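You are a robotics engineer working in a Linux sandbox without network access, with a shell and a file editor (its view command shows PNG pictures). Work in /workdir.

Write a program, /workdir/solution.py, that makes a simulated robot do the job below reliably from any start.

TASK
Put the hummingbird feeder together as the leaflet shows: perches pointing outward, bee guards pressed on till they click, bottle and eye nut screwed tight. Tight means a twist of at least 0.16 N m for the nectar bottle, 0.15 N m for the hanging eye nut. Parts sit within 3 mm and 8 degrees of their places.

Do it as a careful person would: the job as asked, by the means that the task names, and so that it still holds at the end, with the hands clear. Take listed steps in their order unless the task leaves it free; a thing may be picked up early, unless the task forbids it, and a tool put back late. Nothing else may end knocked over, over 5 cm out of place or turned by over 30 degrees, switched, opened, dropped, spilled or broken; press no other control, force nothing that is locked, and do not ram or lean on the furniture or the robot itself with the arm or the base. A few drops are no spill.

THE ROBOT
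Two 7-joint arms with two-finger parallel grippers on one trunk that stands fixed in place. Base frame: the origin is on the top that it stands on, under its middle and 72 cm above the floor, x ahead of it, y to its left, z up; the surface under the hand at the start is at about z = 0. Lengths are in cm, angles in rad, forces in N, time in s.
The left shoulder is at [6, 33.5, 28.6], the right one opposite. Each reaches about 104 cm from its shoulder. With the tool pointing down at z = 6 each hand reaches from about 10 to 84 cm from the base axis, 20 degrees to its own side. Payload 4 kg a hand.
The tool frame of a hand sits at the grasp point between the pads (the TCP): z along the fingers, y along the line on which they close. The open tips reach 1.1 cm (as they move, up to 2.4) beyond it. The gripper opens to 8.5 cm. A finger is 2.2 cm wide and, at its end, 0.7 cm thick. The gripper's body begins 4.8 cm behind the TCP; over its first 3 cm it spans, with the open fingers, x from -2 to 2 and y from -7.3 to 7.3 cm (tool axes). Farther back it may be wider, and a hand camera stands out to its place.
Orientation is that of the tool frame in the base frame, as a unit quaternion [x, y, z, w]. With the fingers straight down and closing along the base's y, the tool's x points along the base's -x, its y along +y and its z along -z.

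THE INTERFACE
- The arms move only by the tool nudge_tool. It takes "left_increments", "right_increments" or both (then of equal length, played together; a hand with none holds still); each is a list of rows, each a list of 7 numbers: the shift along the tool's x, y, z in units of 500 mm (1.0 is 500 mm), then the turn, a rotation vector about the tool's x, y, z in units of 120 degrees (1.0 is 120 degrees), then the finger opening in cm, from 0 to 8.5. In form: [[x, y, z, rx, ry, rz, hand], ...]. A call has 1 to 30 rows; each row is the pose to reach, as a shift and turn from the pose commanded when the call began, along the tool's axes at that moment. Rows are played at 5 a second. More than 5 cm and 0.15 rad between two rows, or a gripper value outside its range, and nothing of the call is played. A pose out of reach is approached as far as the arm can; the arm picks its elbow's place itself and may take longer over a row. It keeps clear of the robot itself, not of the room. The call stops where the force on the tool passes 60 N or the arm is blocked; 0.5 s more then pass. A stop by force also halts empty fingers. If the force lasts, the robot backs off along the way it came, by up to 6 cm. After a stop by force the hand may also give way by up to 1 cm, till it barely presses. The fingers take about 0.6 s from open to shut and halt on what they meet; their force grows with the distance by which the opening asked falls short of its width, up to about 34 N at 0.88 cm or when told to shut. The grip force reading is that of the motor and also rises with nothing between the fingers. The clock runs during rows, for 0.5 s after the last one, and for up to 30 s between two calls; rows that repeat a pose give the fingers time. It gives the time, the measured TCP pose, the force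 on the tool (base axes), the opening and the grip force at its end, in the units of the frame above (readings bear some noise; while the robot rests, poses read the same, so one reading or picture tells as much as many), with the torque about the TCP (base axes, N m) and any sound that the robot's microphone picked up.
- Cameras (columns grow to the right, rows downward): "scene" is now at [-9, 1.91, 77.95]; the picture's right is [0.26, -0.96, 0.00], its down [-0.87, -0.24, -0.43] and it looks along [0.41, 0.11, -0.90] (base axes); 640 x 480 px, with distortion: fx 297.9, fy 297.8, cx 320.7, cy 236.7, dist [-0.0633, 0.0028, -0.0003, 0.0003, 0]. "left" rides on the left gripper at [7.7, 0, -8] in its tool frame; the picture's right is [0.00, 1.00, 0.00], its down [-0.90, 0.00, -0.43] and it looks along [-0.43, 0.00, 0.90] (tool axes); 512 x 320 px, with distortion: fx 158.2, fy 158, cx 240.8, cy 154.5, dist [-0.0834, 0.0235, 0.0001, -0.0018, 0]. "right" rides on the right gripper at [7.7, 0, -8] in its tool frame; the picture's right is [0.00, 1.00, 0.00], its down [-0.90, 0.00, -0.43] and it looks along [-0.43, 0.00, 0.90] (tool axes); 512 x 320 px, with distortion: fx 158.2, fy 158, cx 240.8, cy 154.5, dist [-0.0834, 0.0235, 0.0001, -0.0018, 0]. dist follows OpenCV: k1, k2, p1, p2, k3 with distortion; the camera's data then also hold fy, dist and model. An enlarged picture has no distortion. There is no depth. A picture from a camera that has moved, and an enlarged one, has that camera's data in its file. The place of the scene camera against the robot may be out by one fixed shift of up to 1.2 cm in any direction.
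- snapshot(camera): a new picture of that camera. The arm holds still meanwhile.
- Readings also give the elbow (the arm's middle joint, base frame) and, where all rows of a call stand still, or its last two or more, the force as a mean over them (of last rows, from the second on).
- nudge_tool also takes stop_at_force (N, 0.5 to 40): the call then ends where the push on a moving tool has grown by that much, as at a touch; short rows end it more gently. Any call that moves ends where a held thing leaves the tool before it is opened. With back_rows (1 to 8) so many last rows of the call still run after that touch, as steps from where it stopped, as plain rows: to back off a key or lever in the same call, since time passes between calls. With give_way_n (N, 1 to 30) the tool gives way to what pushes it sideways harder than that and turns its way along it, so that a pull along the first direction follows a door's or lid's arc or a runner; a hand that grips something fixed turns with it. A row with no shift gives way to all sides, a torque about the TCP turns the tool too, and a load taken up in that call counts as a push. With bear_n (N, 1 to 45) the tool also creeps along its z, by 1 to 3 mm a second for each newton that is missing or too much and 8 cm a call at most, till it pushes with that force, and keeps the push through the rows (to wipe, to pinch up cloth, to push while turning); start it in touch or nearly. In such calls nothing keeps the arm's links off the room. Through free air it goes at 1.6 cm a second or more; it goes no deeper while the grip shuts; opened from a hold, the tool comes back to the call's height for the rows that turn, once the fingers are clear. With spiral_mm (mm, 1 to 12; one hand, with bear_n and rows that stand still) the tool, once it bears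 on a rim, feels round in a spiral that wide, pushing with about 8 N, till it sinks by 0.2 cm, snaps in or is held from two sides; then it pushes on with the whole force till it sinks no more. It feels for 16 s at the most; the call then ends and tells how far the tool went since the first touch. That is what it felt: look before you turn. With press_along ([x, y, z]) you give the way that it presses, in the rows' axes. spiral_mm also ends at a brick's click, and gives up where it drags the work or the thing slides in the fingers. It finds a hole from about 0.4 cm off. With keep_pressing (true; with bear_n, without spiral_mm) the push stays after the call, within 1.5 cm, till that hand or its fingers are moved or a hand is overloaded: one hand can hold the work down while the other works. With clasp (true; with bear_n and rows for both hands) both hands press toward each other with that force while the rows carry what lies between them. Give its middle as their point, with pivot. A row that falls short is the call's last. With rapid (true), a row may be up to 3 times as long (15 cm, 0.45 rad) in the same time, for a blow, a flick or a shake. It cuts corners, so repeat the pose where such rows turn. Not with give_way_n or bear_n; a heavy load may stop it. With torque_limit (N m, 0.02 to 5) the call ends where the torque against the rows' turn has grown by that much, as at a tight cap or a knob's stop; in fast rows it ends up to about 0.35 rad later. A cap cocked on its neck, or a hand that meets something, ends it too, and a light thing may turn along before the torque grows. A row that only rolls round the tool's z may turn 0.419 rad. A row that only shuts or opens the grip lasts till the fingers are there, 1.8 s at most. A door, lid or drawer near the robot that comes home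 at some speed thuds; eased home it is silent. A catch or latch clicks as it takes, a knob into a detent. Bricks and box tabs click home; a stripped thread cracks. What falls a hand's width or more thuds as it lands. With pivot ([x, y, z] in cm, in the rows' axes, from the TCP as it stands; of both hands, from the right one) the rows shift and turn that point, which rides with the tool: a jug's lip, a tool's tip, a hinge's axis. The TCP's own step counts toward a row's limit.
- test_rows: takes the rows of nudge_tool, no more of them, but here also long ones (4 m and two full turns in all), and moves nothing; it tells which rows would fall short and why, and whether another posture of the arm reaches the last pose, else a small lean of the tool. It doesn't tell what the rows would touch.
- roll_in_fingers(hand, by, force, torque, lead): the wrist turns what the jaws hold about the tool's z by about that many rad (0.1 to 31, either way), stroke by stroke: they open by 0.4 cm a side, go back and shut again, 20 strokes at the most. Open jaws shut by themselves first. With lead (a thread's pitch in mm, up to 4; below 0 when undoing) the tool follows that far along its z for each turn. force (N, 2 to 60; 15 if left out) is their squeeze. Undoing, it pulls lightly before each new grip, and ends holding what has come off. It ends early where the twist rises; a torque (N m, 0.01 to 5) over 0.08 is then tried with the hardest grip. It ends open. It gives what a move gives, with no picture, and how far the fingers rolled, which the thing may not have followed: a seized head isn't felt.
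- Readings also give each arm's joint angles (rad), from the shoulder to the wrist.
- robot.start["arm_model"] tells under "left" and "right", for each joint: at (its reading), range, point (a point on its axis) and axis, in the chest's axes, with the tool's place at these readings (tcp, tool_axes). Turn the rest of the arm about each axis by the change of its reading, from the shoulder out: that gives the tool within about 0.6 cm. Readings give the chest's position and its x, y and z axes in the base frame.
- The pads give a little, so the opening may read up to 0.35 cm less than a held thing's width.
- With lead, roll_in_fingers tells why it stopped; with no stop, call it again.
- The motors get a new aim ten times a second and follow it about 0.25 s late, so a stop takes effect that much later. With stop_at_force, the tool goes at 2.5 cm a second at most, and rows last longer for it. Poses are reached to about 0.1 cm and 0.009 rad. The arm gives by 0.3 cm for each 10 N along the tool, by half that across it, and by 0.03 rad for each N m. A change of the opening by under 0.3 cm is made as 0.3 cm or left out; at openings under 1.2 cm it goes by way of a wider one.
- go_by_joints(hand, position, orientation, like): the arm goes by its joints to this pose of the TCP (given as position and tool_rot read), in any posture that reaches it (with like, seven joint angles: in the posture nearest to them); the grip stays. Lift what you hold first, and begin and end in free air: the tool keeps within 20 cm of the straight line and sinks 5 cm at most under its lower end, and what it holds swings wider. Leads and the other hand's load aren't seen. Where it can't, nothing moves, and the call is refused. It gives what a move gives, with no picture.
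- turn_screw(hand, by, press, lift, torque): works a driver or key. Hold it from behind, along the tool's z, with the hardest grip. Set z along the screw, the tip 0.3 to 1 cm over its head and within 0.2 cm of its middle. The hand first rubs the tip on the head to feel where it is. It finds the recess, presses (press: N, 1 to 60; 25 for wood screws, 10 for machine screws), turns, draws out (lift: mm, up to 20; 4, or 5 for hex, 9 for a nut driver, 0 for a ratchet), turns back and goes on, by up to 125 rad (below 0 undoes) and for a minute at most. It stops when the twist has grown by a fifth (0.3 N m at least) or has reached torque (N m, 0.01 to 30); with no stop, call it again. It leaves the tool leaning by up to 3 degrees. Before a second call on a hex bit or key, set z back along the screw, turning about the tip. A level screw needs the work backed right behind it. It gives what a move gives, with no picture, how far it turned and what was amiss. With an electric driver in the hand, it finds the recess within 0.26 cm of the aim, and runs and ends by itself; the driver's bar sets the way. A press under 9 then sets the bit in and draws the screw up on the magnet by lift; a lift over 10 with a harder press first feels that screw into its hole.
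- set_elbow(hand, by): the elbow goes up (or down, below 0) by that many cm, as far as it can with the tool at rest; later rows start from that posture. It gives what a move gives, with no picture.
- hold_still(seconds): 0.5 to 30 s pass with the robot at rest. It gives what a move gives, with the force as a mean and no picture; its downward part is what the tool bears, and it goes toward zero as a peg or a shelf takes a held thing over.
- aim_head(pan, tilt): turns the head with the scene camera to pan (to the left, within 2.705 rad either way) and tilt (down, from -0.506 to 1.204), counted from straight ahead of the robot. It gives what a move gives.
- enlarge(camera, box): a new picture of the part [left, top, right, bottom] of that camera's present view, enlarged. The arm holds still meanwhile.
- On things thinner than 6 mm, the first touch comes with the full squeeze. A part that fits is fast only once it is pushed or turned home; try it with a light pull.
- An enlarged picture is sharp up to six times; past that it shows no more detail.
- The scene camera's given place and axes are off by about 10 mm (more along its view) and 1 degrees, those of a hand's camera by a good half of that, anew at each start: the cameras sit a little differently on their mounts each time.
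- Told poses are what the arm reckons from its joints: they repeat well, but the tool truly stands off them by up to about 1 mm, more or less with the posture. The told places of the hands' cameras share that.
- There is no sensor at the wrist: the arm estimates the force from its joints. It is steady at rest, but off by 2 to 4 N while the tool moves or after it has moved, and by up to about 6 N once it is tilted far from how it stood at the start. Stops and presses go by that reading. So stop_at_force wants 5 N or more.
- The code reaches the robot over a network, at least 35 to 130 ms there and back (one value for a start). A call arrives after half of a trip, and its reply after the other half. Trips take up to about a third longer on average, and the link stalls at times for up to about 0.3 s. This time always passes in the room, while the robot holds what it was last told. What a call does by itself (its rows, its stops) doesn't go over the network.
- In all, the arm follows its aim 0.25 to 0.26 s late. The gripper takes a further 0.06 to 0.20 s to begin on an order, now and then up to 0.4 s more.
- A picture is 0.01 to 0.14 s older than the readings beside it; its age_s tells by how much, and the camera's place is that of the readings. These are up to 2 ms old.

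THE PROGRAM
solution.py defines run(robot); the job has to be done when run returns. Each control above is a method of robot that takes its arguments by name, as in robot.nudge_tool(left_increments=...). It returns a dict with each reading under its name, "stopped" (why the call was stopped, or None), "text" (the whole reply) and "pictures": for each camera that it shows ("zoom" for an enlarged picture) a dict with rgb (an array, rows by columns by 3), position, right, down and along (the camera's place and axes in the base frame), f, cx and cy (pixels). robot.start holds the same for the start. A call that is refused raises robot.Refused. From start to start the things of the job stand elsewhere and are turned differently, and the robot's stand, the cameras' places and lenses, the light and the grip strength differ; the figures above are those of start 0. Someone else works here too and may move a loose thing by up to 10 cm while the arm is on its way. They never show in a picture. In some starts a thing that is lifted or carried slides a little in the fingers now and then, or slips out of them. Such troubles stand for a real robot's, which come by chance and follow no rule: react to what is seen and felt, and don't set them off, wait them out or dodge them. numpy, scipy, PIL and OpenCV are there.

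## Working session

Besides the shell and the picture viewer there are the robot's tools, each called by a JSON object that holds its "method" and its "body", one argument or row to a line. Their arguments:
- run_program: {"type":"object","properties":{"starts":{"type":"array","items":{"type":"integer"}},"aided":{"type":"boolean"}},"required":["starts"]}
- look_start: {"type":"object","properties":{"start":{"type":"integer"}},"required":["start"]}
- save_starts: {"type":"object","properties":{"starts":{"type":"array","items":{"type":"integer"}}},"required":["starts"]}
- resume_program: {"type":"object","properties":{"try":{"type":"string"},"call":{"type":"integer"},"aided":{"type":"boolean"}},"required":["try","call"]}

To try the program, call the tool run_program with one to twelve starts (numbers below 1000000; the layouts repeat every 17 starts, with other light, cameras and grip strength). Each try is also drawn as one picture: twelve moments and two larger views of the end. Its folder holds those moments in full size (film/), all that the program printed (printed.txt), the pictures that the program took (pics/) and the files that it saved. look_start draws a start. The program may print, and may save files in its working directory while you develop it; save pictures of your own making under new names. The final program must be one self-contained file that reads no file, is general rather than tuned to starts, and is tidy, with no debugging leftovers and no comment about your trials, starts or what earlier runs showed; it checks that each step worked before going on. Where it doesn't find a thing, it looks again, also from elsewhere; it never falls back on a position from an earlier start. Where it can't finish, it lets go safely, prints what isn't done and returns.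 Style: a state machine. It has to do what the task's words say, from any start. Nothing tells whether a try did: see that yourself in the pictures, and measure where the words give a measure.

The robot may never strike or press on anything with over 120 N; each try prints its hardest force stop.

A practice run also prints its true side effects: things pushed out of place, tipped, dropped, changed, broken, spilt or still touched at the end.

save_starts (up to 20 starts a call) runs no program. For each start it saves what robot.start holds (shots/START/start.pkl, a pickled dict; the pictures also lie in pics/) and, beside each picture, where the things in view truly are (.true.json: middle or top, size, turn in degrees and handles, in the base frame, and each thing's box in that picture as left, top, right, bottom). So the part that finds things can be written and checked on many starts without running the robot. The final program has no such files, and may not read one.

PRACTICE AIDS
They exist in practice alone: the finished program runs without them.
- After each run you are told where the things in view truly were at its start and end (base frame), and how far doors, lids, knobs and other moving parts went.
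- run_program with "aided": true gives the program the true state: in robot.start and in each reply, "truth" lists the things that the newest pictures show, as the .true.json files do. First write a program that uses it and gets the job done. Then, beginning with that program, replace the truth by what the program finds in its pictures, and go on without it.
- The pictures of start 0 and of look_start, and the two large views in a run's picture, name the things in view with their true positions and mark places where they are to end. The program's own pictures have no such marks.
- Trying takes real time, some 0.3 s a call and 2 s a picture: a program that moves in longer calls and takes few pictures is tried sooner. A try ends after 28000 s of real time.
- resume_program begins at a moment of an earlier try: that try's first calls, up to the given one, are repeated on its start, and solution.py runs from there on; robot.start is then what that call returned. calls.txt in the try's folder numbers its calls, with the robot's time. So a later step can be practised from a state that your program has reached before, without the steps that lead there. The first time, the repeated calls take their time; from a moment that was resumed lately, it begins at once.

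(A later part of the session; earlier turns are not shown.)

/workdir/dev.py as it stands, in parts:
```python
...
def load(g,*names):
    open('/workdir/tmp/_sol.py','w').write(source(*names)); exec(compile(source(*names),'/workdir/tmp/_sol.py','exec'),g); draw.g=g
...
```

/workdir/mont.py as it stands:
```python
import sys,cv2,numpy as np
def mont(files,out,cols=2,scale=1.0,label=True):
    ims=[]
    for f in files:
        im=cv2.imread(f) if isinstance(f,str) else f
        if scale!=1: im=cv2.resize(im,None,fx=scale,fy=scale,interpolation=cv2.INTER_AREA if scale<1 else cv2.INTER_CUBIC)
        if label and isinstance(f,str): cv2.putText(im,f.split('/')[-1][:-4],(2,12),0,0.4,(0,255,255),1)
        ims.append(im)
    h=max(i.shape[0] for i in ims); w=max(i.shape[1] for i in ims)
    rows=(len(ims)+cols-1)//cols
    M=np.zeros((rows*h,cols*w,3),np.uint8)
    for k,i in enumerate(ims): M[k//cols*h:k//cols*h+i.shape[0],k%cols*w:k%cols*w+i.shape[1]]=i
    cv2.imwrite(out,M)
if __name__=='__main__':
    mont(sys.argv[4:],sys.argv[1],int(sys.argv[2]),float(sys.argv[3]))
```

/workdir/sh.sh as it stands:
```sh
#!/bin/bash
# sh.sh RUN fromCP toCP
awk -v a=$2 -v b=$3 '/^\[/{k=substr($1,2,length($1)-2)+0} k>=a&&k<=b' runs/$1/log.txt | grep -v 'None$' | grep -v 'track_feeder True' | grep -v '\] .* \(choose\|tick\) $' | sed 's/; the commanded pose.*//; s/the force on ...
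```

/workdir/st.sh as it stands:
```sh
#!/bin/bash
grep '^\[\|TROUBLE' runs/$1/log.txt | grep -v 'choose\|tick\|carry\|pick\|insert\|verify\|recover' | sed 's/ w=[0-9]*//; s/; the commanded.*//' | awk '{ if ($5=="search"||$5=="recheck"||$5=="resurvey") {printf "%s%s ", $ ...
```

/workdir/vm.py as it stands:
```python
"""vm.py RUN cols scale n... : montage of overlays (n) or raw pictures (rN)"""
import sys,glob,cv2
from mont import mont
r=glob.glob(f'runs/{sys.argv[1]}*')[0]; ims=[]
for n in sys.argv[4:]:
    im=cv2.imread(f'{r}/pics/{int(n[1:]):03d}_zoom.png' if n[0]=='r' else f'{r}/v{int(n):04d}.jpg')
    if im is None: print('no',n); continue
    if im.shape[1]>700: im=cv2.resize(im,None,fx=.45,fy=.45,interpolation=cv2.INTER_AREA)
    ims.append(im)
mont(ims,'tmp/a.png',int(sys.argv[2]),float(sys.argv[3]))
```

```bash
cd /workdir; cat > tmp/c1.py <<'E'
import sys,pickle,numpy as np
from scipy.spatial.transform import Rotation as Ro
np.set_printoptions(precision=2,suppress=True,linewidth=200)
log,cps=pickle.load(open(f'runs/{sys.argv[1]}/log.pkl','rb'))
a,b=int(sys.argv[2]),int(sys.argv[3]); h=sys.argv[4] if len(sys.argv)>4 else None
for n,nm,k,r in log:
    if a<=n<=b and not isinstance(r,str):
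        hh=h or ('left' if 'left_increments' in k or k.get('hand')=='left' or k.get('camera')=='left' else 'right')
        if hh+'_position' not in r: print(n,nm); continue
        R=Ro.from_quat(r[hh+'_tool_rot']).as_matrix()
        rows=k.get(hh+'_increments')
        print(n,nm[:5],f"t{r['time']:.1f}",len(rows) if rows else '',f"op{rows[-1][6]:.1f}" if rows else '',{x:y for x,y in k.items() if x in('bear_n','stop_at_force')} or '',np.array(r[hh+'_position']),'ax',np.degrees(R[:2,2]),'F',np.array(r[hh+'_contact_force']),'T',np.array(r[hh+'_ft_torque']),'w',r[hh+'_grip_width'],(r['stopped'] or '')[:30])
E
python tmp/c1.py 016_start75 884 917;  echo; python tmp/c1.py 016_start71 965 981; echo;  python tmp/c1.py 016_start74 856 877
```

```text
884 enlarge
885 nudge t1798.5 1 op3.8  [35.93 21.72 26.47] ax [-0.16  0.03] F [-0.6  1.1 -0.2] T [-0.08 -0.01 -0.07] w 3.81 
886 go_by t1808.1    [35.76 21.74 30.37] ax [-0.36  0.3 ] F [ 0.3  1.5 -0.1] T [-0.25  0.16 -0.19] w 3.81 
887 hold_ t1809.2    [35.76 21.74 30.37] ax [-0.36  0.3 ] F [ 0.3  1.4 -0.1] T [-0.24  0.16 -0.19] w 3.81 
888 enlarge
889 nudge t1815.4 17 op3.8 {'stop_at_force': 9} [35.88 21.91 22.32] ax [ 0.07 -0.09] F [ 0.2  1.5 -0.7] T [-0.18  0.17  0.27] w 3.81 
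890 nudge t1816.7 2 op3.8  [35.88 21.91 22.36] ax [ 0.07 -0.09] F [-0.2  1.4 -0.5] T [-0.18  0.13  0.24] w 3.81 
891 nudge t1817.9 1 op0.0  [35.88 21.9  22.34] ax [ 0.07 -0.09] F [ 0.   1.7 -0.6] T [-0.21  0.16  0.19] w 0.48 
892 nudge t1819.5 5 op0.0 {'bear_n': 22.0} [35.9  21.93 22.33] ax [0.28 0.2 ] F [-3.2 -4.5 21.7] T [-0.53  0.33  0.18] w 0.48 
893 nudge t1822.7 8 op0.0 {'bear_n': 22.0} [36.04 21.9  22.28] ax [0.64 0.19] F [-2.1 -4.7 22.6] T [-0.43 -0.06  0.12] w 0.48 
894 nudge t1823.5 1 op0.0  [36.03 21.89 22.28] ax [0.5 0.1] F [ 0.  -1.8 14.2] T [-0.34 -0.08  0.11] w 0.48 
895 nudge t1828.7 17 op3.8  [35.91 21.85 21.21] ax [ 0.19 -0.17] F [0.  0.2 0.1] T [-0.1   0.14  0.07] w 3.81 
896 nudge t1829.9 1 op0.0  [35.88 21.96 21.23] ax [0.14 0.08] F [-0.1  1.1 -0.3] T [-0.04  0.03  0.02] w 2.4 
897 nudge t1831.1 1 op3.8  [35.88 21.89 21.25] ax [0.14 0.08] F [-0.4  0.6 -0.6] T [-0.13  0.09  0.02] w 3.84 
898 nudge t1832.9 6 op3.8  [35.83 21.92 29.16] ax [ 0.11 -0.03] F [0.4 0.1 0.6] T [ 0.05  0.09 -0.12] w 3.84 
899 hold_ t1834.1    [35.85 21.93 29.21] ax [ 0.11 -0.03] F [0.6 0.8 0.3] T [-0.04  0.08 -0.12] w 3.84 
900 enlarge
901 enlarge
902 nudge t1838.8 1 op3.8  [35.85 21.93 29.21] ax [0.14 0.08] F [0.6 0.8 0.3] T [-0.04  0.08 -0.12] w 3.84 
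903 go_by t1841.3    [35.8  21.98 30.2 ] ax [0. 0.] F [0.6 0.9 0.1] T [-0.06  0.25 -0.13] w 3.84 
904 hold_ t1842.4    [35.81 21.97 30.18] ax [0. 0.] F [0.6 1.  0. ] T [-0.07  0.26 -0.12] w 3.84 
905 enlarge
906 nudge t1849.2 16 op3.8 {'stop_at_force': 9} [35.67 22.07 22.21] ax [-0.16  0.28] F [-0.1  1.1 -0.5] T [-0.16  0.13  0.27] w 3.84 
907 nudge t1850.6 2 op3.8  [35.66 22.08 22.25] ax [-0.16  0.28] F [-0.2  1.1 -0.5] T [-0.15  0.11  0.28] w 3.84 
908 nudge t1851.8 1 op0.0  [35.65 22.08 22.23] ax [-0.16  0.28] F [-0.4  1.1  0.2] T [-0.14  0.15  0.29] w 0.48 
909 nudge t1853.4 5 op0.0 {'bear_n': 22.0} [35.66 22.1  22.22] ax [0.08 0.69] F [-3.4 -5.  21.4] T [-0.38  0.25  0.28] w 0.48 
910 nudge t1858.8 13 op0.0 {'bear_n': 22.0} [36.07 21.97 22.13] ax [0.65 0.51] F [ 0.3 -3.3 20.5] T [-0.48 -0.04  0.06] w 0.48 
911 nudge t1859.6 1 op0.0  [36.06 21.98 22.13] ax [0.58 0.3 ] F [ 1.6 -2.4 12.7] T [-0.38 -0.04  0.05] w 0.48 
912 nudge t1864.8 17 op3.8  [35.71 22.01 21.05] ax [-0.15  0.29] F [ 0.4  1.  -0.9] T [-0.38  0.09  0.11] w 3.81 
913 nudge t1866.0 1 op0.0  [35.73 22.01 21.1 ] ax [-0.15  0.29] F [1.3 0.8 0.8] T [-0.34  0.19  0.08] w 2.4 
914 nudge t1867.0 1 op3.8  [35.72 22.01 21.09] ax [-0.15  0.29] F [1.3 0.3 0.5] T [-0.27  0.22  0.09] w 3.84 
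915 nudge t1868.8 6 op3.8  [35.73 21.99 29.16] ax [-0.15  0.29] F [ 0.3  1.1 -0.5] T [-0.22  0.08 -0.31] w 3.84 
916 hold_ t1870.0    [35.72 22.02 29.12] ax [-0.15  0.29] F [ 0.2  1.  -0.6] T [-0.21  0.07 -0.31] w 3.84 
917 enlarge

965 nudge t1834.4 16 op3.8 {'stop_at_force': 9} [56.02  2.28 22.42] ax [ 0.06 -0.1 ] F [0.6 1.9 3.1] T [ 0.11 -0.04 -0.14] w 3.8 
966 nudge t1835.7 2 op3.8  [56.02  2.28 22.45] ax [ 0.06 -0.1 ] F [0.6 1.9 3.1] T [ 0.13 -0.06 -0.14] w 3.8 
967 nudge t1836.9 1 op0.0  [56.02  2.29 22.44] ax [ 0.06 -0.1 ] F [0.5 2.1 3. ] T [ 0.12 -0.07 -0.12] w 0.48 
968 nudge t1838.5 5 op0.0 {'bear_n': 22.0} [56.04  2.3  22.43] ax [0.36 0.07] F [-4.1 -1.3 22.3] T [-0.1   0.15 -0.14] w 0.48 
969 nudge t1842.7 8 op0.0 {'bear_n': 22.0} [56.16  2.14 22.36] ax [ 1.02 -0.  ] F [-4.5 -3.4 21.3] T [-0.4   0.17 -0.21] w 0.48 
970 nudge t1843.5 1 op0.0  [56.15  2.13 22.36] ax [ 0.87 -0.05] F [-2.1 -0.8 13. ] T [-0.33  0.07 -0.21] w 0.48 
971 nudge t1848.8 18 op3.8  [56.03  2.26 21.36] ax [0.41 0.05] F [0.4 1.4 3.3] T [ 0.02  0.07 -0.1 ] w 3.8 
972 nudge t1850.0 1 op0.0  [56.09  2.35 22.  ] ax [0.62 0.2 ] F [0.2 1.7 9.9] T [-0.12  0.01 -0.18] w 0.48 
973 nudge t1851.6 5 op0.0 {'bear_n': 22.0} [56.09  2.36 21.99] ax [0.67 0.3 ] F [-1.5  0.4 22.2] T [-0.21  0.15 -0.17] w 0.48 
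974 nudge t1858.3 13 op0.0 {'bear_n': 22.0} [56.14  2.37 21.92] ax [0.92 0.05] F [-3.6 -0.5 20.9] T [-0.21  0.16  0.04] w 0.48 
975 nudge t1859.1 1 op0.0  [56.13  2.36 21.92] ax [ 0.77 -0.  ] F [-1.6  1.1 12.8] T [-0.16  0.04  0.02] w 0.48 
976 nudge t1864.1 17 op3.8  [56.03  2.29 21.24] ax [0.15 0.05] F [0.3 1.4 2.4] T [0.22 0.01 0.13] w 3.8 
977 nudge t1865.3 1 op0.0  [56.03  2.3  21.29] ax [ 0.1  -0.05] F [0.1 0.7 2.5] T [ 0.31 -0.03  0.14] w 2.39 
978 nudge t1866.3 1 op3.8  [56.03  2.3  21.27] ax [ 0.1  -0.05] F [-0.5  1.2  1.7] T [ 0.25 -0.12  0.15] w 3.84 
979 nudge t1868.1 6 op3.8  [56.01  2.23 29.28] ax [0.15 0.05] F [0.1 1.4 0.3] T [ 0.02  0.12 -0.07] w 3.84 
980 hold_ t1869.2    [56.03  2.24 29.24] ax [ 0.1  -0.05] F [-0.2  1.6  0.6] T [ 0.    0.11 -0.06] w 3.84 
981 enlarge

856 enlarge
857 nudge t1738.3 1 op3.8  [27.2  20.95 29.25] ax [-0.25 -0.06] F [-0.5 -2.7 -0.4] T [ 0.55  0.06 -0.07] w 3.83 
858 go_by t1740.8    [27.09 20.97 30.15] ax [-0.25 -0.06] F [-0.7 -1.6 -0.8] T [ 0.34 -0.08 -0.18] w 3.83 
859 hold_ t1741.9    [27.1  20.96 30.12] ax [-0.16 -0.2 ] F [-0.8 -1.4 -0.7] T [ 0.31 -0.1  -0.17] w 3.83 
860 enlarge
861 nudge t1748.8 17 op3.8 {'stop_at_force': 9} [27.09 20.95 22.07] ax [-0.16 -0.2 ] F [-0.7 -3.1  1. ] T [ 0.64 -0.11 -0.07] w 3.83 
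862 nudge t1750.1 2 op3.8  [27.09 20.96 22.12] ax [-0.16 -0.2 ] F [-0.6 -3.   1. ] T [ 0.63 -0.1  -0.07] w 3.83 
863 nudge t1751.3 1 op0.0  [27.08 20.96 22.14] ax [ 0.34 -0.07] F [-0.4 -3.1  1.2] T [ 0.61 -0.1  -0.07] w 0.49 
864 nudge t1752.9 5 op0.0 {'bear_n': 22.0} [27.09 21.03 22.07] ax [0.57 0.46] F [-1.5 -8.2 20.8] T [ 0.37 -0.05 -0.04] w 0.49 
865 nudge t1758.4 13 op0.0 {'bear_n': 22.0} [27.27 20.95 21.79] ax [0.31 0.28] F [ 1.3 -6.6 21.2] T [ 0.21  0.2  -0.11] w 0.49 
866 nudge t1759.2 1 op0.0  [27.27 20.96 21.79] ax [0.39 0.14] F [ 1.5 -4.8 11.1] T [ 0.31  0.12 -0.11] w 0.49 
867 nudge t1764.4 17 op3.8  [27.02 20.92 21.27] ax [0.25 0.05] F [-0.5 -2.   0.4] T [ 0.37  0.   -0.05] w 3.81 
868 nudge t1765.3 1 op0.0  [27.09 21.02 21.82] ax [0.36 0.5 ] F [ 0.5 -1.8  6.4] T [ 0.23  0.17 -0.2 ] w 0.49 
869 nudge t1766.9 5 op0.0 {'bear_n': 22.0} [27.09 21.04 21.79] ax [0.62 0.55] F [-0.1 -5.5 21.4] T [ 0.05  0.22 -0.2 ] w 0.49 
870 nudge t1773.6 13 op0.0 {'bear_n': 22.0} [27.26 20.99 21.74] ax [0.56 0.33] F [-0.8 -6.2 23.6] T [ 0.   -0.21  0.  ] w 0.49 
871 nudge t1774.4 1 op0.0  [27.25 20.98 21.75] ax [0.45 0.36] F [ 0.6 -3.4 13.2] T [ 0.19 -0.19  0.02] w 0.49 
872 nudge t1779.2 17 op3.8  [27.06 20.98 21.08] ax [ 0.3 -0.2] F [-0.5 -1.5  0.6] T [ 0.3  -0.04 -0.06] w 3.81 
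873 nudge t1780.4 1 op0.0  [27.06 20.99 21.1 ] ax [ 0.22 -0.06] F [-0.3 -1.2  1. ] T [ 0.33 -0.08 -0.08] w 2.4 
874 nudge t1781.3 1 op3.8  [27.06 20.99 21.1 ] ax [ 0.22 -0.06] F [-0.7 -1.4  0.5] T [ 0.27 -0.08 -0.11] w 3.75 
875 nudge t1783.1 6 op3.8  [27.04 20.94 29.08] ax [ 0.22 -0.06] F [ 0.  -2.1 -1. ] T [ 0.46 -0.12 -0.15] w 3.75 
876 hold_ t1784.2    [27.05 20.94 29.06] ax [ 0.22 -0.06] F [ 0.1 -2.1 -1. ] T [ 0.47 -0.11 -0.15] w 3.75 
877 enlarge
```

```bash
cd /workdir; grep -n -i -B1 -A12 'def nut\|^NUT' src/c_parts.py | head -60; grep -n 'def tip_reach' -A8 src/*.py
```

```text
132-
133:def nut_meshes():
134-    return [lathe([(0, 0.9), (0.51, 0.9), (0.51, 0), (1.18, 0), (1.18, 1.11), (0, 1.11)]),
135-            placed(shift(0, 0, 2.6) @ turn(Y * PI / 2), hoop(1.2, 0.233))]
136-
137-
138:def nut_grips():
139-    eye = [(0, y, z) for y in (-0.8, 0.8) for z in (1.8, 2.6, 3.4)]
140-    return ([Grip(axis, eye, 0.47) for axis in (X, -X)]
141-            + [Grip(axis, [(0, 0, z) for z in (0.3, 0.55, 0.8)], 2.37, exact=False) for axis in (X, -X, Y, -Y)]
142-            + [Grip(axis, [(0, 0, z) for z in (2.3, 2.6, 2.9)], 2.87, exact=False) for axis in (Y, -Y)])
143-
144-
145-def bottle_meshes():
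146-    body = lathe([(0, 0), (1.15, 0), (1.15, 1.39), (2.12, 1.39), (2.12, 1.79), (1.35, 1.79), (2.5, 3.57),
147-                  (2.745, 4.05), (2.745, 12.2), (2.65, 12.5), (2.33, 12.71), (2.33, 13.29), (0, 13.29)], 32)
148-    return [body] + [pipe(2.7, 2.76, 5.83 + 1.53 * k, 5.95 + 1.53 * k, 32) for k in range(4)]
149-
150-
--
178-MOAT.paints.append(("white", MOAT.solid))
179:NUT = Kind("eye nut", nut_meshes(), "gold", period=PI, rests=((0, 0), (109, 0)), leans=TUMBLED, drops=(0, 12, 24),
180-           grips=nut_grips(), spacing=0.15)
181-RACK = Kind("rack", rack_meshes(), "wood", inner=0.5, spacing=0.35)
182-STAND = Kind("stand", [block((-3.55, 3.55), (-3.55, 3.55), (0, 1.1)), pipe(1.3, 2.4, 0.5, 2.75)], "wood",
183-             period=PI / 2, inner=0.5, spacing=0.3)
184-SHEET = turn(Y * PI / 6)
185-LEAFLET = Kind("leaflet", [placed(SHEET, block((0, 0.3), (-21.2, 21.2), (0, 30.3))),
186-                           block((0, 18.8), (-21.2, 21.2), (0, 0.2))], inner=0.0, spacing=1.0)
187-LEAFLET.paints = [(colour, LEAFLET.solid) for colour in ("red", "green", "gold", "wood", "white")]
188-TABLE_SIZE = np.array([123.5, 86.0])
189-TABLE = Kind("table", [block(*np.outer(TABLE_SIZE, [-0.5, 0.5]), (-0.05, 0))], period=PI, inner=0.0, spacing=10)
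190-PARTS = (COVER, FLOWER, GUARD, PERCH, BOTTLE, MOAT, NUT)
191-SEE_THROUGH = (BOTTLE, MOAT)
src/d_kin.py:110:def tip_reach(opening):
src/d_kin.py-111-    """How far the finger tips stand beyond the tool point."""
src/d_kin.py-112-    return np.sqrt(5.715 ** 2 - (opening / 2 - 0.55) ** 2) - 3.27
src/d_kin.py-113-
src/d_kin.py-114-
src/d_kin.py-115-def beads(start, end, radius, count):
src/d_kin.py-116-    return [(*point, radius) for point in np.linspace(start, end, count)]
src/d_kin.py-117-
src/d_kin.py-118-
```

```bash
cd /workdir; for s in 63 65 71 72 77; do echo == $s; grep -B7 'has moved in the fingers' runs/016_start$s/log.txt | grep 'measure_load\|TROUB\|transfer\|spiral\|^\[' | cut -c1-150; done; grep -A22 -m1 'Traceback' runs/016_start67/log.txt | cut -c1-160
```

```text
== 63
   126 measure_load True [-0.01 -0.    0.02 -0.02 -0.16  0.08] s 0.74 w 3.33 y 0.14
    spiral [ 0.57 -0.16  2.52] -> [ 0.88 -0.55  0.78]
   135 measure_load True [-0.14  0.22 -0.56  6.6  51.41  4.89] s 0.46 w 3.33 y 0.38
TROUBLE the flower has moved in the fingers
== 65
   91 measure_load True [-0.05  0.    0.06  0.04 -0.33  0.14] s 0.73 w 3.32 y -0.05
    spiral [-0.03 -0.04  1.64] -> [-0.15  0.13  1.13]
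   100 measure_load True [ -0.21   0.    -0.27  -0.2  -23.7   -0.31] s 0.80 w 3.32 y -0.04
TROUBLE the flower has moved in the fingers
   127 measure_load True [ 0.   -0.    0.   -0.16 -0.04  0.04] s 0.74 w 3.32 y -0.06
    spiral [-0.06  0.06  1.35] -> [-0.17  0.48  0.84]
   136 measure_load True [ 0.2  -0.03 -0.74  1.28 32.8   1.92] s 0.49 w 3.32 y -0.09
TROUBLE the flower has moved in the fingers
   360 measure_load True [-0.03  0.    0.03 -0.1  -0.6   0.17] s 0.72 w 3.32 y 0.03
    spiral [-0.    0.08  1.57] -> [-0.06  0.08  0.94]
   369 measure_load True [ -0.14   0.    -0.35   0.18 -25.54  -0.19] s 0.85 w 3.32 y 0.03
TROUBLE the flower has moved in the fingers
   503 measure_load True [-0.02 -0.01  0.02  0.05 -0.39 -0.05] s 0.72 w 3.32 y -0.07
    spiral [-0.16  0.04  1.4 ] -> [0.17 0.36 1.  ]
   512 measure_load True [-0.02  0.01 -0.   -0.26 10.49  0.82] s 0.68 w 3.32 y -0.07
TROUBLE the flower has moved in the fingers
   596 measure_load True [-0.03  0.01  0.03 -0.22 -0.57  0.2 ] s 0.74 w 3.32 y -0.05
    spiral [0.07 0.03 1.58] -> [0.21 0.58 0.95]
   605 measure_load True [ -0.17  -0.01  -0.37   0.15 -28.34  -0.17] s 0.87 w 3.32 y -0.05
TROUBLE the flower has moved in the fingers
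== 71
   167 measure_load True [-0.04 -0.01  0.05 -0.07 -0.51 -0.34] s 0.74 w 3.32 y -0.16
    spiral [-0.01 -0.03  1.63] -> [-0.01 -0.06  1.07]
   176 measure_load True [ -0.18  -0.01  -0.32   0.18 -26.69   0.94] s 0.80 w 3.32 y -0.16
TROUBLE the flower has moved in the fingers
[76] #293 t=566 cpu=143 w=1328 carry 
   297 measure_load True [ 0.04  0.14  0.04 -0.07 -0.19 -0.1 ] s 0.72 w 3.13 y 0.09
[77] #298 t=580 cpu=145 w=1354 insert 
   301 measure_load True [ 1.46 -0.31 -1.1  16.6  36.29 19.19] s 0.44 w 0.0 y -0.22
TROUBLE the flower has moved in the fingers
== 72
   232 measure_load True [-0.    0.    0.   -0.06 -0.06  0.44] s 0.75 w 3.31 y 0.04
    spiral [0.06 0.15 0.82] -> [-0.22  0.24  0.57]
   241 measure_load True [ -0.15   0.01  -0.45   0.68 -32.38  -2.23] s 0.64 w 3.31 y 0.06
TROUBLE the flower has moved in the fingers
== 77
   94 measure_load True [-0.   -0.    0.    0.06 -0.09 -0.04] s 0.65 w 3.32 y -0.10
    spiral [ 0.05 -0.09  1.11] -> [ 0.05 -0.38  0.59]
   103 measure_load True [ -0.16  -0.02  -0.67  -0.39 -43.95   1.72] s 0.77 w 3.32 y -0.11
TROUBLE the flower has moved in the fingers
   132 measure_load True [-0.    0.01 -0.   -0.43 -0.2  -0.55] s 0.74 w 3.32 y -0.09
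    spiral [0.13 0.02 0.92] -> [-0.2   0.02  0.58]
   141 measure_load True [ -0.14  -0.03  -0.72   1.17 -47.62   1.42] s 0.77 w 3.32 y -0.11
TROUBLE the flower has moved in the fingers
   226 measure_load True [-0.01  0.    0.   -0.25 -0.29 -0.19] s 0.73 w 3.32 y -0.02
    spiral [ 0.1  -0.12  0.96] -> [0.26 0.08 0.57]
   235 measure_load True [ -0.19  -0.04  -0.7    1.77 -45.93   1.67] s 0.76 w 3.32 y -0.04
TROUBLE the flower has moved in the fingers
   263 measure_load True [-0.01  0.   -0.   -0.22 -0.28 -0.16] s 0.73 w 3.32 y -0.02
    spiral [ 0.07 -0.04  0.73] -> [ 0.36 -0.23  0.57]
   272 measure_load True [ -0.17  -0.04  -0.7    1.66 -47.39   2.31] s 0.77 w 3.32 y -0.04
TROUBLE the flower has moved in the fingers
TROUBLE Traceback (most recent call last):
  File "solution.py", line 2919, in devrun
    try: state=state()
               ~~~~~^^
  File "solution.py", line 2349, in search
    self.look_about(spot, radius, self.arms_for(spot), self.looks_at(spot))
    ~~~~~~~~~~~~~~~^^^^^^^^^^^^^^^^^^^^^^^^^^^^^^^^^^^^^^^^^^^^^^^^^^^^^^^^
  File "solution.py", line 2354, in look_about
    arm = self.face(point, arms, earlier, besides)
  File "solution.py", line 2233, in face
    if self.pilot.face(arm, point, earlier, besides):
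       ~~~~~~~~~~~~~~~^^^^^^^^^^^^^^^^^^^^^^^^^^^^^^
  File "solution.py", line 1980, in face
    self.park(arm.other)
    ~~~~~~~~~^^^^^^^^^^^
  File "solution.py", line 1972, in park
    self.reach(arm, arm.parking(arm.q))
    ~~~~~~~~~~^^^^^^^^^^^^^^^^^^^^^^^^^
  File "solution.py", line 1966, in reach
    if not (self.travel(arm, goal) or self.travel(arm, arm.parking(goal)) and self.travel(arm, goal)):
            ~~~~~~~~~~~^^^^^^^^^^^
  File "solution.py", line 1951, in travel
    route = self.route(arm, arm.q, goal, arm.width, arm.cargo, other=arm.other.q)
```

```bash
cd /workdir; ./st.sh 016_start65 150 | tail -n 90
```

```text
[0] #0 t=0 cpu=2 survey 
[1] #12 t=8 cpu=19 calibrate 
[2] #46 t=142 cpu=51 take_stock 
[4] #46 t=142 cpu=62 look cover [38.2  13.18  0.09] tilt 0 s 0.77
[5] #49 t=159 cpu=65 make_plan cover [38.05 12.58 -0.08] tilt 0 s 0.89
[12] #71 t=197 cpu=74 look flower [ 30.83 -25.26   0.  ] tilt 0 s 0.79
[13] #75 t=201 cpu=76 make_plan flower [ 30.85 -25.36  -0.01] tilt 0 s 0.80
TROUBLE the flower has moved in the fingers
[18] #100 t=248 cpu=83 replan 
[20] #104 t=256 cpu=85 set_down 
[22] #108 t=263 cpu=85 look flower [37.85  8.86  0.  ] tilt 0 s 0.53
[23] #112 t=268 cpu=87 make_plan flower [38.    9.01 -0.02] tilt 0 s 0.87
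TROUBLE the flower has moved in the fingers
[28] #136 t=304 cpu=91 replan 
[30] #140 t=312 cpu=93 set_down 
[32] #144 t=319 cpu=93 look flower [37.87 15.78  0.  ] tilt 0 s 0.53
[33] #148 t=322 cpu=95 make_plan flower [37.45 14.34 -0.  ] tilt 0 s 0.85
[36] #160 t=338 cpu=98 replan 
[42] #176 t=372 cpu=100 look flower [12.8  -7.64  0.  ] tilt 0 s 0.85
[43] #180 t=381 cpu=101 make_plan flower [12.84 -8.1   0.01] tilt 0 s 0.80
TROUBLE the flower does not go onto its seat
[48] #220 t=464 cpu=108 replan 
[50] #224 t=471 cpu=109 set_down 
[52] #228 t=478 cpu=109 look flower [37.97 14.98  0.  ] tilt 0 s 0.69
[53] #232 t=482 cpu=111 make_plan flower [38.21 15.   -0.02] tilt 0 s 0.83
[56] #245 t=500 cpu=118 replan 
[60] #271 t=564 cpu=127 reject 
[61] #271 t=564 cpu=127 make_plan flower [32.47 -9.84  2.39] tilt 0 s 0.74
[68] #293 t=605 cpu=131 look flower [ 22.28 -44.8   -0.  ] tilt 0 s 0.77
[69] #297 t=614 cpu=134 make_plan flower [ 22.54 -44.53  -0.01] tilt 0 s 0.84
[76] #340 t=724 cpu=141 look flower [ 27.2  -54.01   0.03] tilt 0 s 0.64
[77] #344 t=732 cpu=142 make_plan flower [ 27.2  -54.03  -0.  ] tilt 0 s 0.84
TROUBLE the flower has moved in the fingers
[82] #369 t=782 cpu=147 replan 
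[84] #373 t=790 cpu=148 set_down 
[86] #377 t=796 cpu=148 look flower [37.93 11.92  0.  ] tilt 0 s 0.81
[87] #381 t=800 cpu=150 make_plan flower [38.12 12.12 -0.03] tilt 0 s 0.83
TROUBLE the flower does not go onto its seat
[92] #420 t=902 cpu=157 replan 
[94] #424 t=909 cpu=158 set_down 
[96]reche 
[98] #433 t=919 cpu=161 look flower [37.98 15.06  0.  ] tilt 0 s 0.73
[99] #437 t=930 cpu=165 make_plan flower [38.19 15.08 -0.03] tilt 0 s 0.87
[104] #460 t=977 cpu=170 reject 
[105] #460 t=977 cpu=170 make_plan flower [ 27.18 -16.71   2.39] tilt 0 s 0.51
[112] #482 t=1006 cpu=174 look flower [ 10.19 -60.77  -0.  ] tilt 0 s 0.72
[113] #486 t=1016 cpu=176 make_plan flower [ 10.85 -60.1    0.01] tilt 0 s 0.82
TROUBLE the flower has moved in the fingers
[118] #512 t=1069 cpu=181 replan 
[120] #516 t=1076 cpu=182 set_down 
[122] #520 t=1083 cpu=182 look flower [37.98 14.95  0.  ] tilt 0 s 0.74
[123] #524 t=1086 cpu=184 make_plan flower [38.36 14.9  -0.03] tilt 0 s 0.83
TROUBLE the flower does not go onto its seat
[128] #564 t=1146 cpu=191 replan 
[130] #568 t=1153 cpu=192 set_down 
[132]reche 
[134] #576 t=1163 cpu=194 look flower [38.   14.94  0.  ] tilt 0 s 0.68
[135] #580 t=1172 cpu=196 make_plan flower [38.25 15.01 -0.02] tilt 0 s 0.86
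TROUBLE the flower has moved in the fingers
[140] #605 t=1223 cpu=201 replan 
[142] #609 t=1232 cpu=202 set_down 
[144] #613 t=1238 cpu=202 look flower [38.06 17.88  0.  ] tilt 0 s 0.84
[145] #617 t=1242 cpu=204 make_plan flower [38.38 18.01 -0.02] tilt 0 s 0.80
[152] #641 t=1297 cpu=208 look bee guard [31.93  0.24  0.02] tilt 0 s 0.68
[153] #645 t=1302 cpu=210 make_plan bee guard [31.94  0.18  0.03] tilt 0 s 0.80
[158] #667 t=1334 cpu=217 press 
[161] #675 t=1347 cpu=218 look bee guard [ 45.47 -19.33  -0.03] tilt 0 s 0.69
[162] #679 t=1351 cpu=220 make_plan bee guard [ 45.35 -19.26  -0.01] tilt 0 s 0.81
[167] #702 t=1381 cpu=225 press 
[170] #710 t=1395 cpu=226 look bee guard [ 50.   -32.15   0.  ] tilt 0 s 0.74
[171] #714 t=1399 cpu=228 make_plan bee guard [ 50.04 -32.1    0.01] tilt 0 s 0.82
[176] #737 t=1431 cpu=234 press 
[179] #745 t=1444 cpu=235 look bee guard [ 47.55 -49.6   -0.  ] tilt 0 s 0.74
[180] #749 t=1449 cpu=237 make_plan bee guard [ 47.53 -49.31  -0.01] tilt 0 s 0.76
[185] #775 t=1501 cpu=243 press 
[188] #783 t=1515 cpu=245 look bee guard [ 41.62 -63.66  -0.  ] tilt 0 s 0.75
[190]searc [192]searc [194]searc [196]resur 
[198] #808 t=1560 cpu=259 look bee guard [ 41.62 -63.66  -0.  ] tilt 0 s 0.75
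[199] #812 t=1577 cpu=261 make_plan bee guard [ 41.7  -63.3    0.02] tilt 0 s 0.77
[204] #835 t=1611 cpu=268 press 
[207] #843 t=1626 cpu=270 look perch [45.37  4.43  0.77] tilt 88 s 0.53
[208] #850 t=1643 cpu=276 make_plan perch [45.15  3.9   0.88] tilt 89 s 0.75
[211] #863 t=1687 cpu=289 set_down 
[213] #867 t=1694 cpu=289 look perch [36.98  7.99  1.2 ] tilt 23 s 0.68
[214] #874 t=1711 cpu=295 make_plan perch [36.65  7.75  1.25] tilt 23 s 0.84
[218] #896 t=1765 cpu=300 end 
```

```bash
cd /workdir; ./sh.sh 016_start65 13 17; ./sh.sh 016_start65 43 47; python tmp/c1.py 016_start65 88 100; python vm.py 016_start65 3 1 85 91 100 127 195 204; grep -n -A22 'def flower_meshes' src/c_parts.py;  grep -n -A16 'def cover_meshes' src/c_parts.py
```

```text
[13] #75 t=201 cpu=76 make_plan flower [ 30.85 -25.36  -0.01] tilt 0 s 0.80
   transfer right seat 0  4.15 lean 10>10 w 3.6 open 5.4 5.4 to [ 25.15 -13.59   2.39] tilt 0
[14] #75 t=201 cpu=80 pick 
   80 track True [-0.07 -0.04 -0.    0.    0.06 -0.12] z -0.01 s 0.85
[15] #84 t=226 cpu=80 carry 
   87 measure_load True [-0.19 -0.03  0.01 -0.1   0.26 -0.27] s 0.70 w 3.32 y -0.05
[16] #88 t=229 cpu=81 insert 
   91 measure_load True [-0.05  0.    0.06  0.04 -0.33  0.14] s 0.73 w 3.32 y -0.05
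    local [-0.02  0.01  0.03] 0.89 0.77
   93 nudge_tool stopped in row 8 (right hand): force
   94 nudge_tool stopped in row 5 (right hand): it sank and bears again, or is held from two sides
    spiral [-0.03 -0.04  1.64] -> [-0.15  0.13  1.13]
   100 measure_load True [ -0.21   0.    -0.27  -0.2  -23.7   -0.31] s 0.80 w 3.32 y -0.04
TROUBLE the flower has moved in the fingers
[17] #100 t=248 cpu=83 recover 
[43] #180 t=381 cpu=101 make_plan flower [12.84 -8.1   0.01] tilt 0 s 0.80
   transfer right seat 0  0.80 lean 10>10 w 3.6 open 5.4 5.4 to [31.65 -9.53  2.37] tilt 0
[44] #180 t=381 cpu=102 pick 
   184 track True [-0.03  0.02 -0.01 -0.05 -0.05  0.04] z -0.01 s 0.85
[45] #188 t=393 cpu=103 carry 
   192 measure_load True [-0.15 -0.14 -0.02 -0.04  0.09  0.04] s 0.73 w 3.32 y -0.01
[46] #193 t=397 cpu=104 insert 
   196 measure_load True [-0.04 -0.01  0.04  0.01 -0.48  0.06] s 0.74 w 3.32 y -0.02
    local [-0.01  0.02  0.02] 0.70 0.45
   198 nudge_tool stopped in row 9 (right hand): force
   199 nudge_tool  {'the right tool went since the first touch': [-0.34, -0.03, 0.0]}
    spiral [0.05 0.07 1.66] -> [-0.3   0.02  1.66]
   205 measure_load True [-0.02  0.    0.02 -0.11 -1.81 -0.18] s 0.74 w 3.32 y -0.02
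    local [-0.01 -0.03  0.03] 0.40 0.57
   207 nudge_tool stopped in row 8 (right hand): force
   208 nudge_tool stopped in row 5 (right hand): it sank and bears again, or is held from two sides
    spiral [ 0.03 -0.04  1.64] -> [-0.34 -0.04  1.06]
   214 measure_load True [-0.02 -0.    0.02  0.24 -0.11  0.02] s 0.71 w 3.32 y -0.02
    local [-0.06 -0.11  0.02] 0.58 0.37
   216 nudge_tool stopped in row 9 (right hand): force
   217 nudge_tool  {'the right tool went since the first touch': [0.83, 0.44, -0.34]}
    spiral [-0.15 -0.04  1.44] -> [0.82 0.38 0.7 ]
   220 track_feeder False [0. 0. 0. 0. 0. 0.] s [0.54 0.21]
TROUBLE the flower does not go onto its seat
[47] #220 t=464 cpu=108 recover 
88 enlarge
89 nudge t230.8 3 op0.0  [ 25.77 -13.65   9.24] ax [-10.27   0.15] F [-0.8 -0.7  0.5] T [ 0.09 -0.09  0.14] w 3.32 
90 hold_ t231.9    [ 25.77 -13.65   9.23] ax [-10.15   0.27] F [-0.7 -0.7  0.5] T [ 0.08 -0.08  0.15] w 3.32 
91 enlarge
92 nudge t233.6 2 op0.0  [ 25.71 -13.71   7.39] ax [-10.15   0.6 ] F [1.  0.4 1.3] T [-0.04  0.07  0.07] w 3.32 
93 nudge t235.7 19 op0.0 {'stop_at_force': 7} [ 25.75 -13.7    6.68] ax [-10.15   0.6 ] F [-0.8  0.   1.8] T [-0.01 -0.11  0.09] w 3.32 stopped in row 8 (right hand):
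94 nudge t243.9 5 op0.0 {'bear_n': 9} [ 25.67 -13.54   6.16] ax [-11.06   0.82] F [-0.3  0.2  2.4] T [ 0.05 -0.08  0.03] w 3.32 stopped in row 5 (right hand):
95 nudge t244.7 1 op0.0  [ 25.69 -13.54   6.23] ax [-10.94   0.82] F [ 0.  -0.4  0.8] T [ 0.12 -0.09  0.  ] w 3.32 
96 nudge t246.1 4 op0.0  [ 25.67 -13.53   8.92] ax [-10.94   0.82] F [0.9 0.2 0. ] T [ 0.13  0.03 -0.16] w 3.32 
97 enlarge
98 nudge t247.4 1 op0.0  [ 25.5  -13.56   9.24] ax [-10.04   0.63] F [-0.3 -0.1 -1.6] T [ 0.19  0.   -0.13] w 3.32 
99 hold_ t248.5    [ 25.52 -13.55   9.25] ax [-10.03   0.74] F [-0.4  0.2 -1.6] T [ 0.16 -0.01 -0.12] w 3.32 
100 enlarge
no 85
no 195
no 204
101:def flower_meshes():
102-    phi = np.arange(40) * PI / 20
103-    aside = wrap(phi, FIFTH) / (PI / 5)
104-    notch = 0.2 * aside ** 2 + 0.05 * aside ** 4
105-    rings = [(0.575, 0), (1.68 - 1.1 * notch, 0), (1.825 - notch, 0.2), (1.905 - notch, 0.37), (1.905 - notch, 0.89),
106-             (0.91, 0.775), (0.91, 0.9), (0.575, 0.9), (0.45, 0.77), (0.45, 0.13), (0.575, 0)]
107-    return [skin([np.column_stack([r * np.cos(phi), r * np.sin(phi), z + 0 * phi]) for r, z in rings])]
108-
109-
110-def guard_meshes():
111-    arc, around = np.linspace(0, PI, 9)[:, None], np.arange(10) * PI / 5
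112-    out = 0.083 * np.cos(around)
113-    rib = skin(np.stack([(0.767 + out) * np.cos(arc), 0.083 * np.sin(around) + 0 * arc,
114-                         0.7 + (0.865 + out) * np.sin(arc)], -1))
115-    return [pipe(0.79, 0.856, 0, 0.7)] + [placed(turn(Z * k * PI / 4), rib) for k in range(4)]
116-
117-
118-def perch_meshes():
119-    return [block((-0.635, 0.635), (-0.635, 0.635), (0, 1.29), 0.08),
120-            block((-0.29, 0.29), (-0.29, 0.29), (-1.2, 0.1), 0.05),
121-            block((0, 3.4), (-0.24, 0.24), (0.36, 0.84), 0.07), rod((3.4, -1.5, 0.6), (3.4, 1.5, 0.6), 0.3)]
122-
123-
96:def cover_meshes():
97-    plate = lathe([(1.9, 0), (7.2, 0), (7.2, 0.35), (2.3, 0.35), (2.3, 1.4), (1.9, 1.4), (1.9, 0)], 48)
98-    return [plate] + repeated(5, placed(shift(TUBE_CIRCLE, 0, 0), disc(0.485, 0.34, 0.355, 16)))
99-
100-
101-def flower_meshes():
102-    phi = np.arange(40) * PI / 20
103-    aside = wrap(phi, FIFTH) / (PI / 5)
104-    notch = 0.2 * aside ** 2 + 0.05 * aside ** 4
105-    rings = [(0.575, 0), (1.68 - 1.1 * notch, 0), (1.825 - notch, 0.2), (1.905 - notch, 0.37), (1.905 - notch, 0.89),
106-             (0.91, 0.775), (0.91, 0.9), (0.575, 0.9), (0.45, 0.77), (0.45, 0.13), (0.575, 0)]
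107-    return [skin([np.column_stack([r * np.cos(phi), r * np.sin(phi), z + 0 * phi]) for r, z in rings])]
108-
109-
110-def guard_meshes():
111-    arc, around = np.linspace(0, PI, 9)[:, None], np.arange(10) * PI / 5
112-    out = 0.083 * np.cos(around)[ WARN:0@0.041] global loadsave.cpp:275 findDecoder imread_('runs/016_start65/v0085.jpg'): can't open/read file: check file path/integrity
[ WARN:0@0.061] global loadsave.cpp:275 findDecoder imread_('runs/016_start65/v0195.jpg'): can't open/read file: check file path/integrity
[ WARN:0@0.062] global loadsave.cpp:275 findDecoder imread_('runs/016_start65/v0204.jpg'): can't open/read file: check file path/integrity
```

View /workdir/tmp/a.png

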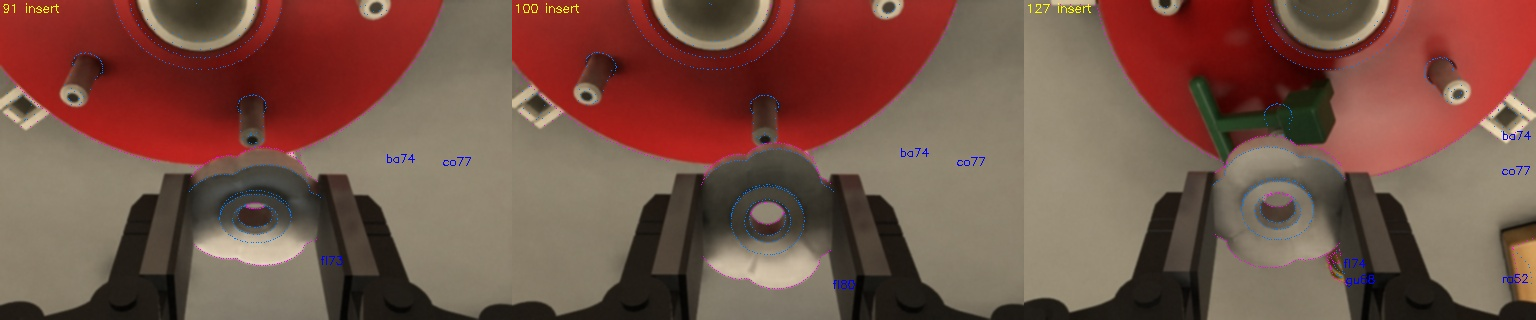

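```bash
cd /workdir; ls runs/016_start65/v0[01]*.jpg | sed 's/.*v0*//; s/.jpg//' | tr '\n' ' '; python vm.py 016_start65 4 0.8 70 87 88 108 123 124 127 136 160 164 192 196 205 214 360 369; cat runs/016_start65/printed.txt | head; ls runs/016_start65 | grep -v '^v0' 
```

```text
12 15 18 21 24 29 32 35 38 40 42 44 46 49 53 60 61 64 70 71 74 75 80 87 88 91 97 100 104 111 112 116 123 124 127 133 136 140 147 148 152 159 160 163 164 167 175 176 179 180 184 192 193 196 no 108
Trouble: the flower has moved in the fingers
Trouble: the flower has moved in the fingers
Trouble: the flower does not go onto its seat
Trouble: the flower has moved in the fingers
Trouble: the flower does not go onto its seat
Trouble: the flower has moved in the fingers
Trouble: the flower does not go onto its seat
Trouble: the flower has moved in the fingers
LIMIT
calls.txt
film
film.png
log.pkl
log.txt
pics
printed.txt
solution.py[ WARN:0@0.029] global loadsave.cpp:275 findDecoder imread_('runs/016_start65/v0108.jpg'): can't open/read file: check file path/integrity
```

View /workdir/tmp/a.png

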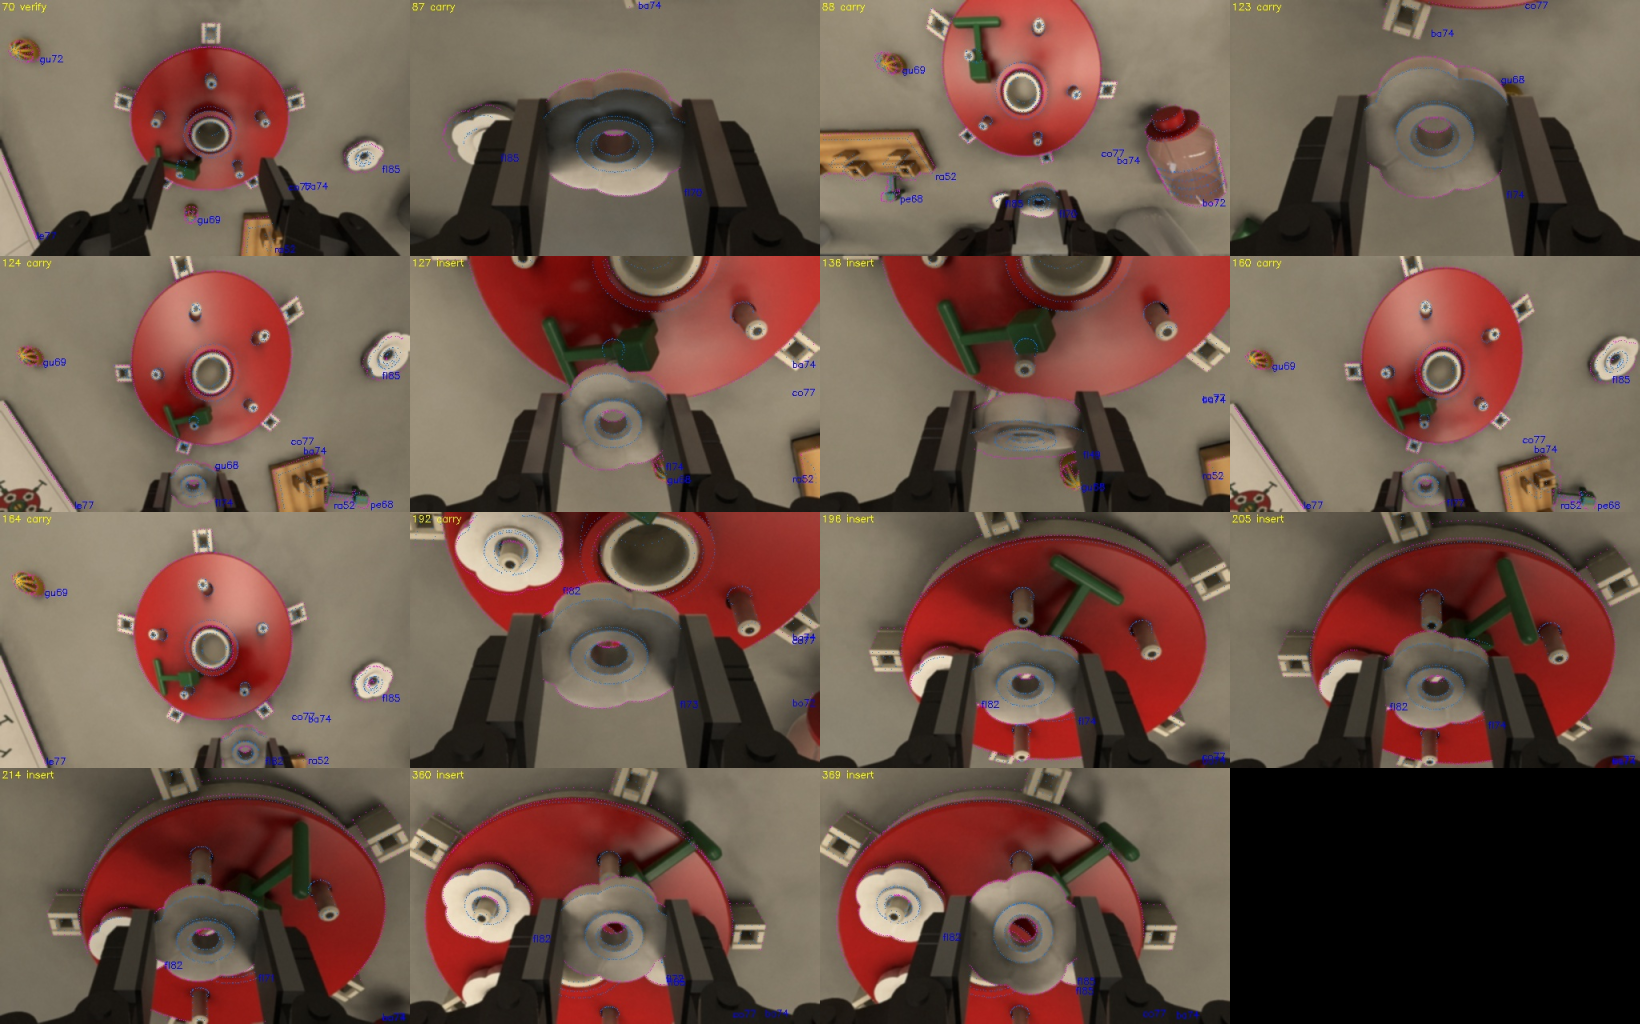

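```bash
cd /workdir; python vm.py 016_start65 4 0.8 38 40 42 44 46 49 53 60 61 64 70 71; cp tmp/a.png tmp/b.png; python vm.py 016_start65 1 1 12; ./sh.sh 016_start65 0 11
```

```text
[0] #0 t=0 cpu=2 survey 
[1] #12 t=8 cpu=19 calibrate 
[2] #46 t=142 cpu=51 take_stock 
[4] #46 t=142 cpu=62 look cover [38.2  13.18  0.09] tilt 0 s 0.77
[5] #49 t=159 cpu=65 make_plan cover [38.05 12.58 -0.08] tilt 0 s 0.89
   transfer right seat 0  6.28 lean 0>0 w 4.6 open 6.4 6.4 to [ 29.62 -12.15   2.  ] tilt 0
[6] #49 t=159 cpu=71 pick 
   53 track True [ 0.    0.05 -0.01 -0.36  0.06  0.11] z -0.14 s 0.87
[7] #57 t=179 cpu=72 carry 
   60 measure_load True [-0.1  -0.02  0.    0.52 -0.1   0.42] s 0.82 w 4.6 y -0.00
[8] #61 t=183 cpu=73 insert 
   64 measure_load True [ 0.   -0.   -0.03  0.25  0.09 -0.13] s 0.77 w 4.6 y -0.00
   66 nudge_tool stopped in row 21 (right hand): force
    release at [ 0.08 -0.   -0.01]
[9] #68 t=196 cpu=73 verify 
   71 seated True [-0.    0.   -0.03 -0.57  0.01  0.39] s 0.84 seen 0.88
```

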